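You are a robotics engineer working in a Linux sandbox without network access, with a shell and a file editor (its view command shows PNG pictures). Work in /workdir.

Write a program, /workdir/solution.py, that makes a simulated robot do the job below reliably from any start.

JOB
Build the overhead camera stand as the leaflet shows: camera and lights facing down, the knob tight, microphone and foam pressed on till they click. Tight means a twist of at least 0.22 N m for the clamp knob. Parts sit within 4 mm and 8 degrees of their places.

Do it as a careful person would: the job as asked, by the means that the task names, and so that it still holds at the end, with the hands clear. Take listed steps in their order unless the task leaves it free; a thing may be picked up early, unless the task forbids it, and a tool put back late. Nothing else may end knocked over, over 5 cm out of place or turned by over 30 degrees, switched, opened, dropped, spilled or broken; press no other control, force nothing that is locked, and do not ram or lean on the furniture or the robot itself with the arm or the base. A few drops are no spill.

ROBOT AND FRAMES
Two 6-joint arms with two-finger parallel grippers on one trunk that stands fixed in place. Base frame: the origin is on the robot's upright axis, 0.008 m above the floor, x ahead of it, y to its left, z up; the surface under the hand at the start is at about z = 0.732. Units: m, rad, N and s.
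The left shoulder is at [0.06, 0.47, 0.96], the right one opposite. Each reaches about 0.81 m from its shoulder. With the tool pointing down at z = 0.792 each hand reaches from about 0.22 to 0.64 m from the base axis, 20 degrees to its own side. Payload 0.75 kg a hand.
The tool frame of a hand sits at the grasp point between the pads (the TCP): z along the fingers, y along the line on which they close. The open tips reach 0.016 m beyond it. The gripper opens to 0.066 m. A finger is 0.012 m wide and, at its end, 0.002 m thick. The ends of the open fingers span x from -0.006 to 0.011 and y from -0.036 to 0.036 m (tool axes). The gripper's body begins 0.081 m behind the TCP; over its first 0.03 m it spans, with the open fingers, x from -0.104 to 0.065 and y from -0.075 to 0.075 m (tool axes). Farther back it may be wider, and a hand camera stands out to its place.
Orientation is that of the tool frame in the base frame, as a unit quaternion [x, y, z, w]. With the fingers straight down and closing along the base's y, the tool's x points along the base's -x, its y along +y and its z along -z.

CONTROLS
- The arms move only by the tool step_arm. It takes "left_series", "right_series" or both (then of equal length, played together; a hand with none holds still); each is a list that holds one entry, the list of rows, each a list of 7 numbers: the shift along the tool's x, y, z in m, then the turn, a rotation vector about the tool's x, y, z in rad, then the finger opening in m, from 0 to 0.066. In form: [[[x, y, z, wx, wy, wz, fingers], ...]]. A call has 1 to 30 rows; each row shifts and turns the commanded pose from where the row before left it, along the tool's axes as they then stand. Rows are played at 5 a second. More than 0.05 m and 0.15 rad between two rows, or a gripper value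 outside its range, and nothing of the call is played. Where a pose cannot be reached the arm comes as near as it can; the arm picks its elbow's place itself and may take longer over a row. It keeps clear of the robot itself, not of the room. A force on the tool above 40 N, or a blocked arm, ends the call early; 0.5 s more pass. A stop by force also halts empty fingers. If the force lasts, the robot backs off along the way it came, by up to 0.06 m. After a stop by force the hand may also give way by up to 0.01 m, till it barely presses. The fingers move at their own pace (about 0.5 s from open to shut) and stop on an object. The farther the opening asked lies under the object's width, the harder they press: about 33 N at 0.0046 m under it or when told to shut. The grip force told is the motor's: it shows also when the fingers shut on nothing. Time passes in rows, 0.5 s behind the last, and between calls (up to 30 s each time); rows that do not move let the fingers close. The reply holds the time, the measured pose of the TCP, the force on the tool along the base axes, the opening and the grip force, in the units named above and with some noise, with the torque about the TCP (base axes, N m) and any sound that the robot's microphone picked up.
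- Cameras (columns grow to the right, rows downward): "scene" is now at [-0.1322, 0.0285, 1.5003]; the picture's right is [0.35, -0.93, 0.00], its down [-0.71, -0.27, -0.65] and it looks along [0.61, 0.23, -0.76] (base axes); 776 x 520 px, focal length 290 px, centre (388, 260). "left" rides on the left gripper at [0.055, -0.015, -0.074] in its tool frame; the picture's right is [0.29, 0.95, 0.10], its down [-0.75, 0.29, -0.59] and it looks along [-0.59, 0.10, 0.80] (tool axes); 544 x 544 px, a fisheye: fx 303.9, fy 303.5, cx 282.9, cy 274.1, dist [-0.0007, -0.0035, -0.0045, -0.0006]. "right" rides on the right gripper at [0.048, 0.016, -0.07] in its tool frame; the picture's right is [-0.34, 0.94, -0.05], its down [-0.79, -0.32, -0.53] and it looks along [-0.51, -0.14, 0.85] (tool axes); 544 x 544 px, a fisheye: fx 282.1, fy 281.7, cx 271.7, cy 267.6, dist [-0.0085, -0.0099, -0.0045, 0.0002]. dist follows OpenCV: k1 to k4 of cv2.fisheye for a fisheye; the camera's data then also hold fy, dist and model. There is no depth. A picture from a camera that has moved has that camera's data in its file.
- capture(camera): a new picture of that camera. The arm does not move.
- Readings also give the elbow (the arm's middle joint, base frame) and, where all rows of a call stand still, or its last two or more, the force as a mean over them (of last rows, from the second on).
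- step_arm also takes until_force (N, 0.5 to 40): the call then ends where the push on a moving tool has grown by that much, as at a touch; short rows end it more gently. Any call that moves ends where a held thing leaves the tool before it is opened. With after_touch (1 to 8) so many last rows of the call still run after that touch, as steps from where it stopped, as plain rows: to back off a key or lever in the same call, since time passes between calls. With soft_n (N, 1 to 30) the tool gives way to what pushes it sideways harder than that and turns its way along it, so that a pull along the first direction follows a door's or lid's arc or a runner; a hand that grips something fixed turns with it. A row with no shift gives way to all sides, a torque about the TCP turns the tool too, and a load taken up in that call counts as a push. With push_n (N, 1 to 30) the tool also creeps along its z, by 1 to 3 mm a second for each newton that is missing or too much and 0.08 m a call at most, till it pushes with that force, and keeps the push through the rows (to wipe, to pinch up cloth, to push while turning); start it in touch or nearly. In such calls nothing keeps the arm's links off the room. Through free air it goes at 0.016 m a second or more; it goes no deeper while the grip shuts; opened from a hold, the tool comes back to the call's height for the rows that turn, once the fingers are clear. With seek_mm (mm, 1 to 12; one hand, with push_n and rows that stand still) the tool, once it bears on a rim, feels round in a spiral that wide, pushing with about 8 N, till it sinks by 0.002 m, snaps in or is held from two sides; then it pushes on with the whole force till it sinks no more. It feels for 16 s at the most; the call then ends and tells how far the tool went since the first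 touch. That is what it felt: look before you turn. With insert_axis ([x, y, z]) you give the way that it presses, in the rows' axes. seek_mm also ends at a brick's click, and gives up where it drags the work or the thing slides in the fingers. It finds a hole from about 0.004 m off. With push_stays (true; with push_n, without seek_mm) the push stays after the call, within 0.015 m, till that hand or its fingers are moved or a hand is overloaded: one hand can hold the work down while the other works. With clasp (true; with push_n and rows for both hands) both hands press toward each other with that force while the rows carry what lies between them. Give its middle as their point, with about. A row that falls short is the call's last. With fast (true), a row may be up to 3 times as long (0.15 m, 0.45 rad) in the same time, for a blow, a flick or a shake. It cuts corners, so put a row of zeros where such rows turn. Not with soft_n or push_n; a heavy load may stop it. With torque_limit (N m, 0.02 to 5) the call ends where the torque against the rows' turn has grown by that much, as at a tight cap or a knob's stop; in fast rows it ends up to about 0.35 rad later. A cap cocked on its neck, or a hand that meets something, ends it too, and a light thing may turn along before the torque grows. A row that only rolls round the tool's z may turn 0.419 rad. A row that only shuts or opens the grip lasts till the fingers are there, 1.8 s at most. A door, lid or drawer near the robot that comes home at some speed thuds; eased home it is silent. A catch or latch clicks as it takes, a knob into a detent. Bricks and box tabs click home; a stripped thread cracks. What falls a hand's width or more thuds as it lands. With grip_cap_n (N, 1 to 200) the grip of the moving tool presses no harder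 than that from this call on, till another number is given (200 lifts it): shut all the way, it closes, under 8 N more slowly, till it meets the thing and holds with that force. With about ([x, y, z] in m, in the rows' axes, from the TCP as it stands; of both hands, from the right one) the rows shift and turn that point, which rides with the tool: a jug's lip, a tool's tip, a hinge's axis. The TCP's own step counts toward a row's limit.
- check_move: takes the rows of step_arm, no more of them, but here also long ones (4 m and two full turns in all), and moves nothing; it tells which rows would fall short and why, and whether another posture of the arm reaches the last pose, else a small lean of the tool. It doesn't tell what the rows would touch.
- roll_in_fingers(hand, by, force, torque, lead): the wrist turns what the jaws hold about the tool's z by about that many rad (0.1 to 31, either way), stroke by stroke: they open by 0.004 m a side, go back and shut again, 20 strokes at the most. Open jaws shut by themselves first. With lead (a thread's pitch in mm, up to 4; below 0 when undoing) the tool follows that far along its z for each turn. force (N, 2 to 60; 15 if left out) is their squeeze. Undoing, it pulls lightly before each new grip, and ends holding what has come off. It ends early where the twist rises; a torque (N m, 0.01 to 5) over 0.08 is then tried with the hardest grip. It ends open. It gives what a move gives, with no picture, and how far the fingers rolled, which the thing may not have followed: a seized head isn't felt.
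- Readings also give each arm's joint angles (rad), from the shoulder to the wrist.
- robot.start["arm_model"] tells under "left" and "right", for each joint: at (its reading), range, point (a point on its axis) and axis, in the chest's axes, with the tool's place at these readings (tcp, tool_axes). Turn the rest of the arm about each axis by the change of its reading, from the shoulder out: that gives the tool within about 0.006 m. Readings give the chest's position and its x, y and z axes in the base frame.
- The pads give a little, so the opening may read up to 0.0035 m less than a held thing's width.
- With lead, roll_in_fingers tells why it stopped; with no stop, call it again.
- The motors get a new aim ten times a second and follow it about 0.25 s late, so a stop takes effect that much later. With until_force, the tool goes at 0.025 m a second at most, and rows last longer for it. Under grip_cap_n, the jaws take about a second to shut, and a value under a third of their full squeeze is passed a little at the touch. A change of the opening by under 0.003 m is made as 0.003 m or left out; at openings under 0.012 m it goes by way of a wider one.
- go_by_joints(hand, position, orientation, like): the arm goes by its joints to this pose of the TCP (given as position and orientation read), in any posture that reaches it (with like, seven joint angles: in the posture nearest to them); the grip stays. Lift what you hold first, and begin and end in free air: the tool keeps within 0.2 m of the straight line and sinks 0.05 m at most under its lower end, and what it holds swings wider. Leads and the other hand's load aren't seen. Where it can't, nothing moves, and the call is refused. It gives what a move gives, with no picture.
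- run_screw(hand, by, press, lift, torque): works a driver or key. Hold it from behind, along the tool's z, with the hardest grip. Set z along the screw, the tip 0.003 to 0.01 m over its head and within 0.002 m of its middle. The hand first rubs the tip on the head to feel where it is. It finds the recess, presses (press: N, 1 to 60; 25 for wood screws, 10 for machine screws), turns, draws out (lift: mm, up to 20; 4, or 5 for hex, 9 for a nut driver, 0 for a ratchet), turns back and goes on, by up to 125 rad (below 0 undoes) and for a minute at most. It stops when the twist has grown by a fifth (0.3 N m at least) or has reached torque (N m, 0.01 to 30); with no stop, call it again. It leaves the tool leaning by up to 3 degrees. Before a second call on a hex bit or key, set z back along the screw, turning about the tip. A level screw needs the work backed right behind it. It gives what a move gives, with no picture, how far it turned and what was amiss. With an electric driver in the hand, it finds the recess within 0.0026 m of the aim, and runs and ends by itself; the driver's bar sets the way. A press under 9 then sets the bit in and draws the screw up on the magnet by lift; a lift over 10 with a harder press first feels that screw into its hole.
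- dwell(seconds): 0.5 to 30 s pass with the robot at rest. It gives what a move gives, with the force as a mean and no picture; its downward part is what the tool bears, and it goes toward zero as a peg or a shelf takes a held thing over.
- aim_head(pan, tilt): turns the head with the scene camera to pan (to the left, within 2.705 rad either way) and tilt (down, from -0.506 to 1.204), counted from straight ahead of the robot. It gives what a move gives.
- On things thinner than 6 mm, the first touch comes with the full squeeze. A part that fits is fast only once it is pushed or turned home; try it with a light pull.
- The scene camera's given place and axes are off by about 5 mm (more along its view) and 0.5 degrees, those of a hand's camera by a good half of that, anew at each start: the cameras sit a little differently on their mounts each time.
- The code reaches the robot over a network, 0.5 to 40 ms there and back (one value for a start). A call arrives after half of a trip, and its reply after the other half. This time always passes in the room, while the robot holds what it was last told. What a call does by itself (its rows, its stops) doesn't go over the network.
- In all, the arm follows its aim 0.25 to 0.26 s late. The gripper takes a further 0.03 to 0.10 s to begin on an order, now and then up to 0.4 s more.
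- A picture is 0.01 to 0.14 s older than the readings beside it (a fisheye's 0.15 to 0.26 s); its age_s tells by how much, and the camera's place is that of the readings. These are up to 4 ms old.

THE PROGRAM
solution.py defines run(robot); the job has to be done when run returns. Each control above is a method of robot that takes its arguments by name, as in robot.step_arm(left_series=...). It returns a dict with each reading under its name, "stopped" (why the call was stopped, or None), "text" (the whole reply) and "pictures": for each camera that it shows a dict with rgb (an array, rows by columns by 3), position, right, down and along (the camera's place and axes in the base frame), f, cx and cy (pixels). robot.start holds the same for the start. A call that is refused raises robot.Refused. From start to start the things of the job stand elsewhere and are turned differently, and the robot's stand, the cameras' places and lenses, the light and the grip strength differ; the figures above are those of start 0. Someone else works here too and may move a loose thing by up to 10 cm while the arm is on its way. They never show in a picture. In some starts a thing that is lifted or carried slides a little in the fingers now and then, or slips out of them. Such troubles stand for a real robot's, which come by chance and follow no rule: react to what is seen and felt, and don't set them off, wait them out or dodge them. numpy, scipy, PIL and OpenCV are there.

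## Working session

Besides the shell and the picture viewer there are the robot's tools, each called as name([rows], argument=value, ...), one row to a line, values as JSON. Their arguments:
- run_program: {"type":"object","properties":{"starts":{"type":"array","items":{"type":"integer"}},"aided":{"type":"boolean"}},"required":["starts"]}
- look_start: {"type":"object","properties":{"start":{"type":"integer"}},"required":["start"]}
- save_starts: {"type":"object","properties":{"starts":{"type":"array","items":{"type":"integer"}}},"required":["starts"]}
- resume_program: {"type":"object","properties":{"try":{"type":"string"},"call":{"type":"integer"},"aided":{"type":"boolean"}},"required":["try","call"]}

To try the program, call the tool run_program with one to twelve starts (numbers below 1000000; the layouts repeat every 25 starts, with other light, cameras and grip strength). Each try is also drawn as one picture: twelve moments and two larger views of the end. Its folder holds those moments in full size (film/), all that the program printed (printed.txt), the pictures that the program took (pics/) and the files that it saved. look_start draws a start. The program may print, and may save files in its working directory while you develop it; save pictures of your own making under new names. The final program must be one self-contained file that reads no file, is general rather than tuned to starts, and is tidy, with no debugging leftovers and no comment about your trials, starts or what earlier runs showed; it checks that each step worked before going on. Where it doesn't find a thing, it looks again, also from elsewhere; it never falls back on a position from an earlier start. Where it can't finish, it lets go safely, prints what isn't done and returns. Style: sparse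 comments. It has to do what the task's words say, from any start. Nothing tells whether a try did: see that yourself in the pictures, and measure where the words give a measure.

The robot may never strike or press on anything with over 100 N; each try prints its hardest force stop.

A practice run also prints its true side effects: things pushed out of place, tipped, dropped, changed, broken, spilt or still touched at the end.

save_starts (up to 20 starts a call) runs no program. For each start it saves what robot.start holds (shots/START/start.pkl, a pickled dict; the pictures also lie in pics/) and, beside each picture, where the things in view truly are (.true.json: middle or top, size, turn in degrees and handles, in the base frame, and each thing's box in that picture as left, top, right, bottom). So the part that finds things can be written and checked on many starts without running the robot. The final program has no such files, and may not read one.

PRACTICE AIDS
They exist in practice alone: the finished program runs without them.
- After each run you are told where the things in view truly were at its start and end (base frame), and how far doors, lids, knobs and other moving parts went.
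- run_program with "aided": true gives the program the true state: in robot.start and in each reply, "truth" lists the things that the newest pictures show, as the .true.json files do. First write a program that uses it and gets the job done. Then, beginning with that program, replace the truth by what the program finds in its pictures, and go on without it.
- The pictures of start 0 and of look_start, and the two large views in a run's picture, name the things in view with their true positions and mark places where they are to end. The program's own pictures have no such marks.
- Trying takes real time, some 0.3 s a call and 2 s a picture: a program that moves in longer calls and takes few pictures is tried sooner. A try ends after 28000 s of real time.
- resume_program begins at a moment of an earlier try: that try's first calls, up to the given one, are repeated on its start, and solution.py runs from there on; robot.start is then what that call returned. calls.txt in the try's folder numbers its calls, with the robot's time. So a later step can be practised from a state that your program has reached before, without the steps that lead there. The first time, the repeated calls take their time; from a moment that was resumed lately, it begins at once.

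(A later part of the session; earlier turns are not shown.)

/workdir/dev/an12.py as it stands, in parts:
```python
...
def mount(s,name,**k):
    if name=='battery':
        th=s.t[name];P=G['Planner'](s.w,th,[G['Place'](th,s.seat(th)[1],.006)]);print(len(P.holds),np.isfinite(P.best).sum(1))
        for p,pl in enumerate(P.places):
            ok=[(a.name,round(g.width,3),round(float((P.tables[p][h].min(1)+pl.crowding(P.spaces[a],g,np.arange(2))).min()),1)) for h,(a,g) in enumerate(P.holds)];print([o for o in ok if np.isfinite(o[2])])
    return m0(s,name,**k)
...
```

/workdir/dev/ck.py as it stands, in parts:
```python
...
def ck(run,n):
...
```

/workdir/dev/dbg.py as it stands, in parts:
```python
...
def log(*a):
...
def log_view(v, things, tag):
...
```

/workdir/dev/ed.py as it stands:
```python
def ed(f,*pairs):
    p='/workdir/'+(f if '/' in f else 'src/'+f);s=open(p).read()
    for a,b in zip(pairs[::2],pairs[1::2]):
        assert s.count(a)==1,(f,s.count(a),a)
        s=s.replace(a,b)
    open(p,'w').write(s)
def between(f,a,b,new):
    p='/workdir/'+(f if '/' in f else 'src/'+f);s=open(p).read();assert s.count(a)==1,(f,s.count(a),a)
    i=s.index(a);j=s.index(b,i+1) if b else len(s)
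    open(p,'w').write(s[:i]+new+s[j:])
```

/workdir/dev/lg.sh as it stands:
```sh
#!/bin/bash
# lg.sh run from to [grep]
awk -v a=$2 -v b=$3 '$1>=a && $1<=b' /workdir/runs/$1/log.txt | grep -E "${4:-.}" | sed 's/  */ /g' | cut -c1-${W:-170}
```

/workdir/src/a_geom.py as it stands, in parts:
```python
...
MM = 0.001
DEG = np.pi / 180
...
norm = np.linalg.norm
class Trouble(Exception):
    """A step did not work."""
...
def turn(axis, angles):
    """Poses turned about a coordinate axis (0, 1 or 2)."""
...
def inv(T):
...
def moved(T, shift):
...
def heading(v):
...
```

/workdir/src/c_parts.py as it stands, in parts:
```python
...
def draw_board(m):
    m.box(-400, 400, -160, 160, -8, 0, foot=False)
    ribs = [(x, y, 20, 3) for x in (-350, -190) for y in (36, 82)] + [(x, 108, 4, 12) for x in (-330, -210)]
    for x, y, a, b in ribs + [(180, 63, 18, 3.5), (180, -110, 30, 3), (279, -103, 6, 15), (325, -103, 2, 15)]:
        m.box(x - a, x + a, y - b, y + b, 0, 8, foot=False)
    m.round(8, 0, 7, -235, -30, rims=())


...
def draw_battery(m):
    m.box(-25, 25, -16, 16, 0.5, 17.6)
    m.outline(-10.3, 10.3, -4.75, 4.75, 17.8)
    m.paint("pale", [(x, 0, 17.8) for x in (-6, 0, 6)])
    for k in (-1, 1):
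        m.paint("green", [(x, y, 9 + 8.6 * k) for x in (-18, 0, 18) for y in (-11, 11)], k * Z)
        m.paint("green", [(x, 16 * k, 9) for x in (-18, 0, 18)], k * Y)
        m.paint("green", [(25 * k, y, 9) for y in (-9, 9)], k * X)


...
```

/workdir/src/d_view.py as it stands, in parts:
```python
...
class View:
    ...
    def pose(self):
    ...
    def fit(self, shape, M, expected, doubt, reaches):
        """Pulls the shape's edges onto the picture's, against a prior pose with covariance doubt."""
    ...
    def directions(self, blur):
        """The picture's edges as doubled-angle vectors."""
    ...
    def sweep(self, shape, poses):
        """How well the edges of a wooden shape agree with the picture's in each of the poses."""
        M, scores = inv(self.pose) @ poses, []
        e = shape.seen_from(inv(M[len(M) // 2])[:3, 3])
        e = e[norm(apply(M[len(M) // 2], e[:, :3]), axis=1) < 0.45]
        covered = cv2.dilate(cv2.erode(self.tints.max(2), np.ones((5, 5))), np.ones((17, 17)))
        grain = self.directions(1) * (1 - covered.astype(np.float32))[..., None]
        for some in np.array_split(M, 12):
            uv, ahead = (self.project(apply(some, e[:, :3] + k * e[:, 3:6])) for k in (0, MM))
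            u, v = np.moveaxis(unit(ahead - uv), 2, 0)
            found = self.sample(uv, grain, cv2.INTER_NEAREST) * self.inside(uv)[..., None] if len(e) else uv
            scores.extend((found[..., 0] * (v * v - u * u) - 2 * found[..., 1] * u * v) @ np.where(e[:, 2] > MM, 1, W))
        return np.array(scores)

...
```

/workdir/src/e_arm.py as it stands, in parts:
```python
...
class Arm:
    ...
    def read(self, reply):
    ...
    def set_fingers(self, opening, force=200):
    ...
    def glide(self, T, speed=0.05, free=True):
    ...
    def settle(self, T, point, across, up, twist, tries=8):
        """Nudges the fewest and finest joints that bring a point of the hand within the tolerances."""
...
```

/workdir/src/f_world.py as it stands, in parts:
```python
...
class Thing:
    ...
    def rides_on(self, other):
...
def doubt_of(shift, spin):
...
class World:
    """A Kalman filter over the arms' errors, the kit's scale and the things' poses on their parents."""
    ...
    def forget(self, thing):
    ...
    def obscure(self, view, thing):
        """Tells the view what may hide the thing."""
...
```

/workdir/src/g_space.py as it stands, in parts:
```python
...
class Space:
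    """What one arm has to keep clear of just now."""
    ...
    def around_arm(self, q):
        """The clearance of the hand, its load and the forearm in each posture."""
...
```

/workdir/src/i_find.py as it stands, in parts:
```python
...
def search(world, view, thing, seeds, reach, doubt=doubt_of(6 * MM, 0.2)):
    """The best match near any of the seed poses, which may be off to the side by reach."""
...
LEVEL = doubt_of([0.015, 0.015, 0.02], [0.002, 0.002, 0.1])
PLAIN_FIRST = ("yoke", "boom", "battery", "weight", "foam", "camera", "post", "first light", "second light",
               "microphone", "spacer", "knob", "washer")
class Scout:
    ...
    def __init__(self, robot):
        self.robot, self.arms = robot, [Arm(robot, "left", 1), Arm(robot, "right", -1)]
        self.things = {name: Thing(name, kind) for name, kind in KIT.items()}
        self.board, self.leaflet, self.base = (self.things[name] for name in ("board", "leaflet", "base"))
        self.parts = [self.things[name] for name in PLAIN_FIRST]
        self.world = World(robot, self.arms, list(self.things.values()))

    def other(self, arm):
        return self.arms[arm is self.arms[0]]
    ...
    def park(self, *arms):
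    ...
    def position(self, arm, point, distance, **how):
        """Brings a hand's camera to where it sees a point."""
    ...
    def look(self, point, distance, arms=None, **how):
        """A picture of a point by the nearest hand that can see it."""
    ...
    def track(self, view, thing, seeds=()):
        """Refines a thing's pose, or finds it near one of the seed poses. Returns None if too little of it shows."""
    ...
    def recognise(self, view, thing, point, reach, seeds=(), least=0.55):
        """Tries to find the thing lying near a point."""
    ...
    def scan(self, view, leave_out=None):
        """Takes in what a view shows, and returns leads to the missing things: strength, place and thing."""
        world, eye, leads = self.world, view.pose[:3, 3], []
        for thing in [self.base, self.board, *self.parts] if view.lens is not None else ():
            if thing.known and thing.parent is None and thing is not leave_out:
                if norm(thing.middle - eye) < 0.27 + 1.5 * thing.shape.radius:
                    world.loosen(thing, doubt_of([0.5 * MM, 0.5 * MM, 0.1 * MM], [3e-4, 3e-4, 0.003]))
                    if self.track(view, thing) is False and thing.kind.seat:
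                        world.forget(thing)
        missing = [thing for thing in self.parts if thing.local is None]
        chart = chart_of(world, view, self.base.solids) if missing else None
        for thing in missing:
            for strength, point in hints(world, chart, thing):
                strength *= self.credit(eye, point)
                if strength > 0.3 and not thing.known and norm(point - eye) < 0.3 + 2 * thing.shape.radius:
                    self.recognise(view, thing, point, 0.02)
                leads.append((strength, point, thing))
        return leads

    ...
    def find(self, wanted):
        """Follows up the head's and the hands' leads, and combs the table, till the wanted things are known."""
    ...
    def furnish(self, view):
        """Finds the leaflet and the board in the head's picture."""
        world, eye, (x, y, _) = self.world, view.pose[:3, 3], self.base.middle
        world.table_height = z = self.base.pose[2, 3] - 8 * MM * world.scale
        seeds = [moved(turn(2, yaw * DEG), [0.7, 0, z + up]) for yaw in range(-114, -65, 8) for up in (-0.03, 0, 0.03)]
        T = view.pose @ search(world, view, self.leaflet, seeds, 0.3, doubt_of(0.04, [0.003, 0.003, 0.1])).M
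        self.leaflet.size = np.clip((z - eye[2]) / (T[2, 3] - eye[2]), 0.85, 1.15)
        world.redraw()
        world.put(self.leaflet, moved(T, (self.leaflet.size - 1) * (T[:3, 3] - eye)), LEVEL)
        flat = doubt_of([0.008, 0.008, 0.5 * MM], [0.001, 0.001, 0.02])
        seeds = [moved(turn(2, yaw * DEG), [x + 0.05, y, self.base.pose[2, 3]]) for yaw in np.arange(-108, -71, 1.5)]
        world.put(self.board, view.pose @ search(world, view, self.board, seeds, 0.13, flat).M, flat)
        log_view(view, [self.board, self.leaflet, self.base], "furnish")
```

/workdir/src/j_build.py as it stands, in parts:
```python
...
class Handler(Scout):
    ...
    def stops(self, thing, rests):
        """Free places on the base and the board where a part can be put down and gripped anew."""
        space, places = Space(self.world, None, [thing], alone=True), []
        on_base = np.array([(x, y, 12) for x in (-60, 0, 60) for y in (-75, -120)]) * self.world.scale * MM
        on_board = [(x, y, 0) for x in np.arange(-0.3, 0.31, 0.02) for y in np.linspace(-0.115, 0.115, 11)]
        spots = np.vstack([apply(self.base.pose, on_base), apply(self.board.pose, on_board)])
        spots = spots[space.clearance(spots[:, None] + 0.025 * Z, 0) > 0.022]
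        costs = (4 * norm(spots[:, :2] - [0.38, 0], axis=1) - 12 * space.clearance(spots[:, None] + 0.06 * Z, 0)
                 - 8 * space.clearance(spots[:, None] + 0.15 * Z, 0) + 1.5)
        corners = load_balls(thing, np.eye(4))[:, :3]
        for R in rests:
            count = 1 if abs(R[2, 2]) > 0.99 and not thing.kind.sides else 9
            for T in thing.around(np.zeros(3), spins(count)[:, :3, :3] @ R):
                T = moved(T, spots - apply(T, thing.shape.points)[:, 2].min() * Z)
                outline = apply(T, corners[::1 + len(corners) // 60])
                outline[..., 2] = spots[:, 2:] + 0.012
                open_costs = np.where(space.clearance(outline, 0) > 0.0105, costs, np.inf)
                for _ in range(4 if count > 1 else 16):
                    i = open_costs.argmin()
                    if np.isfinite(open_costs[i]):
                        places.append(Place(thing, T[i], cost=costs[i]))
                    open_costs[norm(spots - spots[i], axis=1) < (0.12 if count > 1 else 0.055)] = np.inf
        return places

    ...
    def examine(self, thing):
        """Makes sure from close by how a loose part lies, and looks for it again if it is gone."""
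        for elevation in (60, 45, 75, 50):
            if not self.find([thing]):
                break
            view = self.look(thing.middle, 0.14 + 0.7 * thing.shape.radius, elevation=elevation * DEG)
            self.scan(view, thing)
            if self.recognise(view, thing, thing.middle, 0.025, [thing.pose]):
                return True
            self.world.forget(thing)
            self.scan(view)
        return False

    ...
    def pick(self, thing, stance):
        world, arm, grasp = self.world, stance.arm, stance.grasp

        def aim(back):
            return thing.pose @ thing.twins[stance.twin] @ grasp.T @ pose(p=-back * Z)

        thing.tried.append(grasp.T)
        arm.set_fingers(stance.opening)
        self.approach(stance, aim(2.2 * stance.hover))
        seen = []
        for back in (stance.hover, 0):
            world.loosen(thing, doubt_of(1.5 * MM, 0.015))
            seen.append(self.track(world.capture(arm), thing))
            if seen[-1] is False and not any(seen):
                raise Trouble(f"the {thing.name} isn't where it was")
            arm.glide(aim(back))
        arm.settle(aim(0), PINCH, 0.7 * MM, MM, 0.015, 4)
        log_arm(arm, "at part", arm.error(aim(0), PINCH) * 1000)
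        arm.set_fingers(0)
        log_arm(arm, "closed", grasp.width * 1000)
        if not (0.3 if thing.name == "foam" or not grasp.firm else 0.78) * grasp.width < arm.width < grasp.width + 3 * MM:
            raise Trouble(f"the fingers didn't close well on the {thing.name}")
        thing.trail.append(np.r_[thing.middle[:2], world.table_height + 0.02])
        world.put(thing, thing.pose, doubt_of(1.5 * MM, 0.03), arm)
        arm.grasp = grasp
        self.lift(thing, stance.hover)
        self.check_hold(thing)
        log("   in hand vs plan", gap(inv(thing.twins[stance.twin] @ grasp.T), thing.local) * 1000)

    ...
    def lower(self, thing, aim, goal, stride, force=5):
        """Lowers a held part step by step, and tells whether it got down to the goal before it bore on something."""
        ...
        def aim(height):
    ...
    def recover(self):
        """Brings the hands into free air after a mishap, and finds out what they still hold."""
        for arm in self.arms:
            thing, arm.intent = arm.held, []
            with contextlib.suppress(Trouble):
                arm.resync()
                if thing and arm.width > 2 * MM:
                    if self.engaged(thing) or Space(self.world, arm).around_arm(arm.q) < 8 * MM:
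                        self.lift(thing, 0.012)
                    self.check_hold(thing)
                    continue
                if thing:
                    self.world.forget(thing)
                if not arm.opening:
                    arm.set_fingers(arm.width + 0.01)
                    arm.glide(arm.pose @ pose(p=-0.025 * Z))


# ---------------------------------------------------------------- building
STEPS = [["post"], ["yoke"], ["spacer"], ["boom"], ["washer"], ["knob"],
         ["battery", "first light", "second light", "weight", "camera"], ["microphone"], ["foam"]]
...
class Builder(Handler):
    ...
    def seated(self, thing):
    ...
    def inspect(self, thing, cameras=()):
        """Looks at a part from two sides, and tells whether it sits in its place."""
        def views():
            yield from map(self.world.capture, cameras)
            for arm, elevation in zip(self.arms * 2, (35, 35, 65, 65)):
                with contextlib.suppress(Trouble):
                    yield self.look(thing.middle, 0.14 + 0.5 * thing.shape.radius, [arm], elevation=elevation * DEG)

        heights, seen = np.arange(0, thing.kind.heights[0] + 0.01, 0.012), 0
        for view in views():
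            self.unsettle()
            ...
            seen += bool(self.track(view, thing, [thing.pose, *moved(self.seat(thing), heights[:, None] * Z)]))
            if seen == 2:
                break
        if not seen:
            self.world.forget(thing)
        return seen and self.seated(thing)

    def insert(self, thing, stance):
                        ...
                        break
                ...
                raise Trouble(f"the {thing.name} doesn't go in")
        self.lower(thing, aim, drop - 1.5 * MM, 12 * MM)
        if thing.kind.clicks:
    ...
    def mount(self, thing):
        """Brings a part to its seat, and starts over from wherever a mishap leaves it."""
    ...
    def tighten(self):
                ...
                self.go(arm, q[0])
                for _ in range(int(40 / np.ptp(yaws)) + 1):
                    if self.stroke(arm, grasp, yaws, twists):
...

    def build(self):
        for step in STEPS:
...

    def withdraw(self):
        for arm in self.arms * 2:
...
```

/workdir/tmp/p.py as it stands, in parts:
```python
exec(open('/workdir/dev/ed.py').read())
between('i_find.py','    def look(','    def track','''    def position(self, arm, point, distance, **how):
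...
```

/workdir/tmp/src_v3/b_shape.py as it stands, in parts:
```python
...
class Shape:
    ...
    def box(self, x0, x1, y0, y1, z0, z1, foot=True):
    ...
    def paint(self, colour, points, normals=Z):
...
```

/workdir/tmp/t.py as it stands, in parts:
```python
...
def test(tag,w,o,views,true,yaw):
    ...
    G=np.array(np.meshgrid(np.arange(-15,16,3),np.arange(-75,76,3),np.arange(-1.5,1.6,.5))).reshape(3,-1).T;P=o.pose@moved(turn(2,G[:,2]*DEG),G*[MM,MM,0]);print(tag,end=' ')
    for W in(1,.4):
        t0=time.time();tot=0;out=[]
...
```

View /workdir/tmp/a.png

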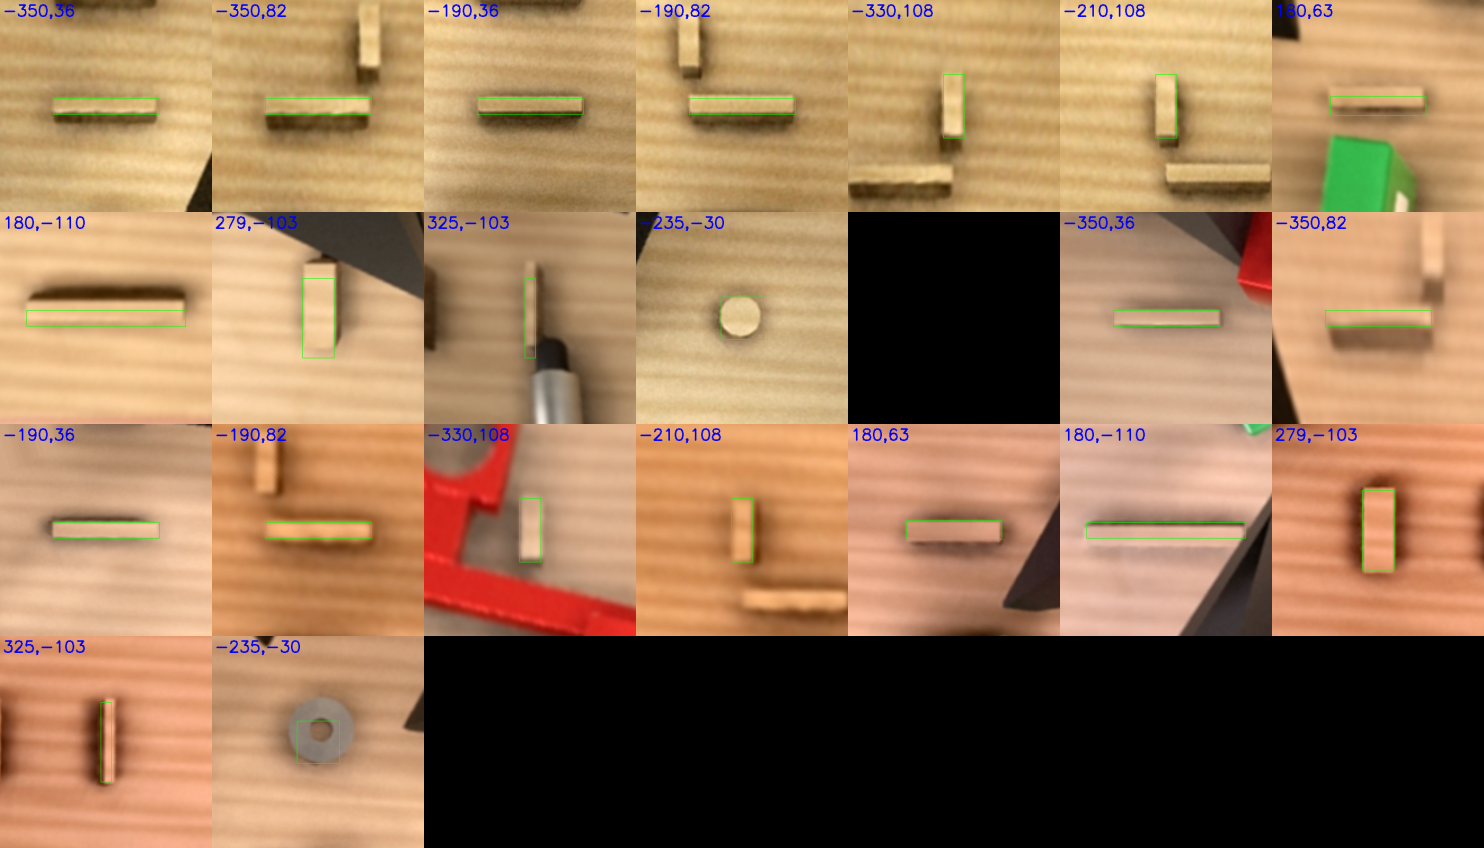

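```bash
cd /workdir && sed -i 's/        m.box(x - a, x + a, y - b, y + b, 0, 8, foot=False)/        m.box(x - a, x + a, y - b, y + b, 0, 8)/; s/(180, 63, 18, 3.5)/(180, 63, 18, 3)/' src/c_parts.py && python3 - <<'E'
exec(open('/workdir/dev/ed.py').read())
ed('c_parts.py',"        m.box(x - a, x + a, y - b, y + b, 0, 8)\n","        m.box(x - a, x + a, y - b, y + b, 0.7, 8)\n")
ed('d_view.py',"self.directions(1) * (1 - covered","self.directions(W) * (1 - covered",") @ np.where(e[:, 2] > MM, 1, W))",").sum(1))")
ed('tmp/t.py',"for W in(1,.4)","for W in(1,2)")
E
python3 tmp/t.py
```

```text
1 85 1 -2 -2 -2 -2 -2 -2 -2 1 | x 1 yaw 0.7 178/105 0.3s || 85 -2 1 1 1 1 1 1 1 1 | x 4 yaw 0.7 190/129 0.2s || 
7 -2 1 7 7 7 7 7 7 7 7 | x 1 yaw -1.0 332/209 0.3s || 1 1 -2 7 4 4 4 4 4 4 | x 1 yaw -0.5 303/177 0.3s || 
10 -56 4 4 4 4 4 4 4 4 4 | x -3 yaw -0.2 343/181 0.3s || -11 4 4 4 7 4 4 4 4 7 | x -0 yaw -1.2 346/224 0.3s || 
11 0 3 3 3 3 3 3 3 3 3 | x -1 yaw -0.2 134/95 0.3s || 0 3 3 3 3 3 3 3 3 3 | x -1 yaw 0.3 144/106 0.3s || 
14 -7 2 2 2 2 2 2 2 2 2 | x -2 yaw 0.2 273/163 0.3s || 3 2 2 2 2 2 2 2 2 2 | x 1 yaw 0.2 282/174 0.3s || 
22 1 4 4 7 7 7 7 7 7 7 | x 0 yaw 0.2 182/114 0.3s || -8 7 7 7 7 7 7 7 7 7 | x 0 yaw 0.2 193/127 0.3s || 
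23 2 2 2 2 -1 5 5 5 2 5 | x -2 yaw -0.6 107/74 0.3s || 11 2 2 2 2 5 5 5 5 5 | x -2 yaw -0.6 113/83 0.3s || 
24 73 1 1 1 4 1 4 4 4 4 | x 1 yaw -0.6 126/99 0.2s || 73 1 1 1 1 4 4 4 4 4 | x 4 yaw -0.6 143/118 0.2s || 
30 78 0 3 3 3 3 9 9 9 9 | x -0 yaw -1.7 229/165 0.3s || 78 3 6 6 6 6 6 6 6 3 | x -3 yaw -0.2 227/141 0.3s || 
34 -14 7 7 7 4 4 4 4 4 4 | x -3 yaw 0.2 178/122 0.2s || -32 7 4 4 4 7 4 4 4 7 | x 3 yaw -0.3 185/135 0.2s || 
019_start0 -45 -48 -51 -51 -51 -51 -51 -51 | x -0 yaw -1.8 258/132 0.3s || -45 -45 -51 -51 -51 -51 -51 -51 | x -0 yaw -1.8 245/147 0.3s || 
019_start12 -0 -0 -0 -0 -0 -0 -0 -0 | x 0 yaw 0.4 173/109 0.3s || 6 -3 0 -0 -0 -3 -3 -3 | x -0 yaw 0.9 173/117 0.3s || 
```

```bash
cd /workdir && cat > tmp/p.py <<'E'
exec(open('/workdir/dev/ed.py').read())
ed('d_view.py',"self.directions(W)","self.directions(2)")
ed('c_parts.py','''    m.paint("pale", [(x, 0, 17.8) for x in (-6, 0, 6)])
''','''    for colour, z, face in (("pale", 17.8, 1), ("green", 0.5, -1)):
        m.paint(colour, [(x, y, z) for x in np.linspace(-7, 7, 6) for y in (-2, 0, 2)], face * Z)
''')
between('i_find.py','        flat = doubt_of([0.008',None,'''        seeds = [moved(turn(2, yaw * DEG), [x + 0.05, y, self.base.pose[2, 3]]) for yaw in np.arange(-108, -71, 1.5)]
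        self.board.local = view.pose @ search(world, view, self.board, seeds, 0.13, 16 * FLAT).M
        grid = np.array(np.meshgrid(np.arange(-18, 19, 3), np.arange(-75, 76, 3), np.linspace(-2, 2, 7))).reshape(3, -1).T
        self.board_places = self.board.pose @ moved(turn(2, grid[:, 2] * DEG), grid * [MM, MM, 0])
        self.board_votes = 30.0 * (abs(grid[:, 1]) < 10) - norm(grid, axis=1) / 10
        log_view(view, [self.board, self.leaflet, self.base], "furnish")

    def survey(self, view):
        """Adds a hand's view to the votes on where the faint board and its ribs lie."""
        world, board = self.world, self.board
        self.board_places[:, 2, 3] = self.base.pose[2, 3]
        self.board_votes += view.sweep(board.shape, self.board_places)
        M = inv(view.pose) @ self.board_places[self.board_votes.argmax()]
        world.obscure(view, board)
        board.local = view.pose @ view.fit(board.shape, M, M, FLAT, (4, 3, 2)).M
        world.table_height = self.base.pose[2, 3] - 8 * MM * world.scale
        log("    board", board.pose[:3, 3], heading(board.pose[:3, 0]) / DEG)
''')
ed('i_find.py','PLAIN_FIRST = (','FLAT = doubt_of([2 * MM, 2 * MM, 0.2 * MM], [3e-4, 3e-4, 0.005])\nPLAIN_FIRST = (',
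'''        for thing in [self.base, self.board, *self.parts] if view.lens is not None else ():
            if thing.known and thing.parent is None and thing is not leave_out:
                if norm(thing.middle - eye) < 0.27 + 1.5 * thing.shape.radius:
''','''        if view.camera in self.arms:
            self.survey(view)
            for thing in [self.base, *self.parts]:
                loose = thing.known and thing.parent is None and thing is not leave_out
                if loose and norm(thing.middle - eye) < 0.27 + 1.5 * thing.shape.radius:
''','''        self.world = World(robot, self.arms, list(self.things.values()))
''','''        self.world = World(robot, self.arms, list(self.things.values()))
        self.board_places = self.board_votes = None
''')
ed('j_build.py','Space(self.world, None, [thing], alone=True)','Space(self.world, self.arms[0], [thing], alone=True)',
'''            view = self.look(thing.middle, 0.14 + 0.7 * thing.shape.radius, elevation=elevation * DEG)
            self.scan(view, thing)
            if self.recognise(view, thing, thing.middle, 0.025, [thing.pose]):
                return True
''','''            view = self.look(thing.middle, distance, elevation=elevation * DEG)
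            self.scan(view, thing)
            if self.recognise(view, thing, thing.middle, 0.025, [thing.pose]):
                bearing = heading(thing.middle - view.pose[:3, 3]) + side
                view = self.look(thing.middle, distance, elevation=(110 - elevation) * DEG, bearing=bearing)
                self.scan(view, thing)
                if self.track(view, thing) is not False:
                    return True
''','''        for elevation in (60, 45, 75, 50):
''','''        distance = 0.14 + 0.7 * thing.shape.radius
        for elevation, side in ((65, 0.7), (45, -0.7), (75, -0.7), (50, 0.7)):
''',
'''            arm.glide(aim(back))
        arm.settle(''','''            arm.glide(aim(back))
        if arm.force[2] > 9:
            raise Trouble(f"the fingers met something at the {thing.name}")
        arm.settle(''',
'''                if not arm.opening:
                    arm.set_fingers(arm.width + 0.01)
                    arm.glide(arm.pose @ pose(p=-0.025 * Z))
''','''                if not arm.opening:
                    arm.set_fingers(arm.width + 0.01)
                if Space(self.world, arm).around_arm(arm.q) < 8 * MM:
                    arm.glide(arm.pose @ pose(p=-0.025 * Z))
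''',
'''            if seen == 2:
                break
        if not seen:
            self.world.forget(thing)
        return seen and self.seated(thing)
''','''            if seen > 1 and self.seated(thing):
                return True
        if not seen:
            self.world.forget(thing)
        return seen and self.seated(thing)
''',
'self.lower(thing, aim, drop - 1.5 * MM, 12 * MM)','self.lower(thing, aim, drop + 2 * MM, 12 * MM, 7)\n        self.lower(thing, aim, drop - 0.7 * MM, 3 * MM, 3.5)',
'int(40 / np.ptp(yaws))','int(62 / np.ptp(yaws))')
between('j_build.py','    def build(self):','    def withdraw','''    def review(self):
        """Looks over the parts that merely lie in their seats, and marks those as undone that have left them."""
        self.park(*self.arms)
        for arm in self.arms:
            with contextlib.suppress(Trouble):
                self.position(arm, self.things["yoke"].middle, 0.22, elevation=35 * DEG)
        for name in self.done[self.done.index("knob") + 1:]:
            if not (self.things[name].known and self.inspect(self.things[name], self.arms)):
                self.done.remove(name)

    def build(self):
        """Takes the leaflet's steps in their order."""
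        sought = self.parts
        for steps in (STEPS[:-2], STEPS):
            for _ in range(3):
                pending = [self.things[name] for step in steps for name in step if name not in self.done]
                for thing in pending:
                    self.find(sought)
                    sought = [part for part in sought if part.known]
                    if not (thing.known and thing.rides_on(self.base) and self.seated(thing) and thing is self.knob): self.mount(thing)
                    if thing is self.knob:
                        self.tighten()
                    self.done.append(thing.name)
                if pending:
                    self.review()
            if len(self.done) < sum(map(len, steps)):
                raise Trouble("parts keep leaving their seats")

''')
E
python3 tmp/p.py; dev/lg.sh 019_start0 179 216 "see.*spacer|plan|TROU|closed"; cat > tmp/t.py <<'E'
exec(open('/workdir/dev/ck.py').read())
b=ck('019_start0',207);print(b.things['spacer'].local)
E
python3 tmp/t.py; python3 dev/mont.py 250 019_start0 $(dev/lg.sh 019_start0 190 216 "see.*spacer" | cut -d' ' -f3)
```

```text
185 see 136 l spacer recognise foot -1 ok 0.80 n162 s0 [0.7 0.1 -0.5 -3.5 4.6 -1.4]
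185 plan spacer ((left [0.629 0.101 0.728] lean 30 w 27 2.2) (left [0.400 0.088 0.916] lean 30 w 27 1.2))
189 see 137 l spacer track ok 0.74 n100 s0 [-0.3 0.4 0.6 1.1 0.9 -4.8]
191 see 138 l spacer track ok 0.84 n100 s0 [0.3 -1.0 0.3 1.8 0.7 2.1]
193 l closed 27.28 F [-5.1 3.3 1.0] w 26.3 
195 see 139 l spacer track ok 0.79 n76 s0 [0.4 -0.0 -0.2 6.9 13.8 -6.7]
195 in hand vs plan [-0.2 0.3 -0.4 2.8 13.1 -1.5]
195 plan spacer ((left [0.400 0.088 0.916] lean 30 w 27 1.2))
198 see 140 l spacer track ok 0.58 n78 s0 [0.0 0.0 0.0 -2.8 10.6 -13.8]
198 see 141 l spacer rival BAD 0.65 n77 s0 [-0.8 0.2 1.8 -6.5 186.7 -21.0]
203 see 144 l spacer track ok 0.48 n78 s0 [-0.0 0.0 0.2 -2.0 6.5 -1.2]
203 see 145 l spacer rival ok 0.67 n38 s0 [-18.6 2.9 12.7 6.4 1638.7 0.5]
204 see 152 r spacer track BAD 0.12 n109 s10 [4.2 -1.4 -2.3 6.9 127.3 -2.5]
204 TROUBLE the spacer or its place has shifted
206 see 153 l spacer track ok 0.65 n38 s1 [-0.3 -0.4 0.1 0.5 -1.8 7.5]
207 plan spacer ((left [0.400 0.089 0.930] lean 56 w 27 6))
212 see 154 l spacer track BAD 0.22 n38 s0 [-0.0 -0.1 0.0 0.3 -15.2 -0.5]
212 see 155 l spacer rival ok 0.89 n74 s0 [-2.5 10.1 -18.4 -1458.7 -34.6 19.3]
212 TROUBLE the spacer or its place has shifted
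215 see 158 l spacer track ok 0.85 n80 s0 [-0.0 0.0 -0.1 -15.4 2.2 -1.0]
216 plan spacer ((left [0.400 0.088 0.929] lean 40 w 27 1.9))
[[-0.57  0.01  0.82 -0.01]
 [ 0.   -1.    0.02 -0.  ]
 [ 0.82  0.01  0.57 -0.01]
 [ 0.    0.    0.    1.  ]]
```

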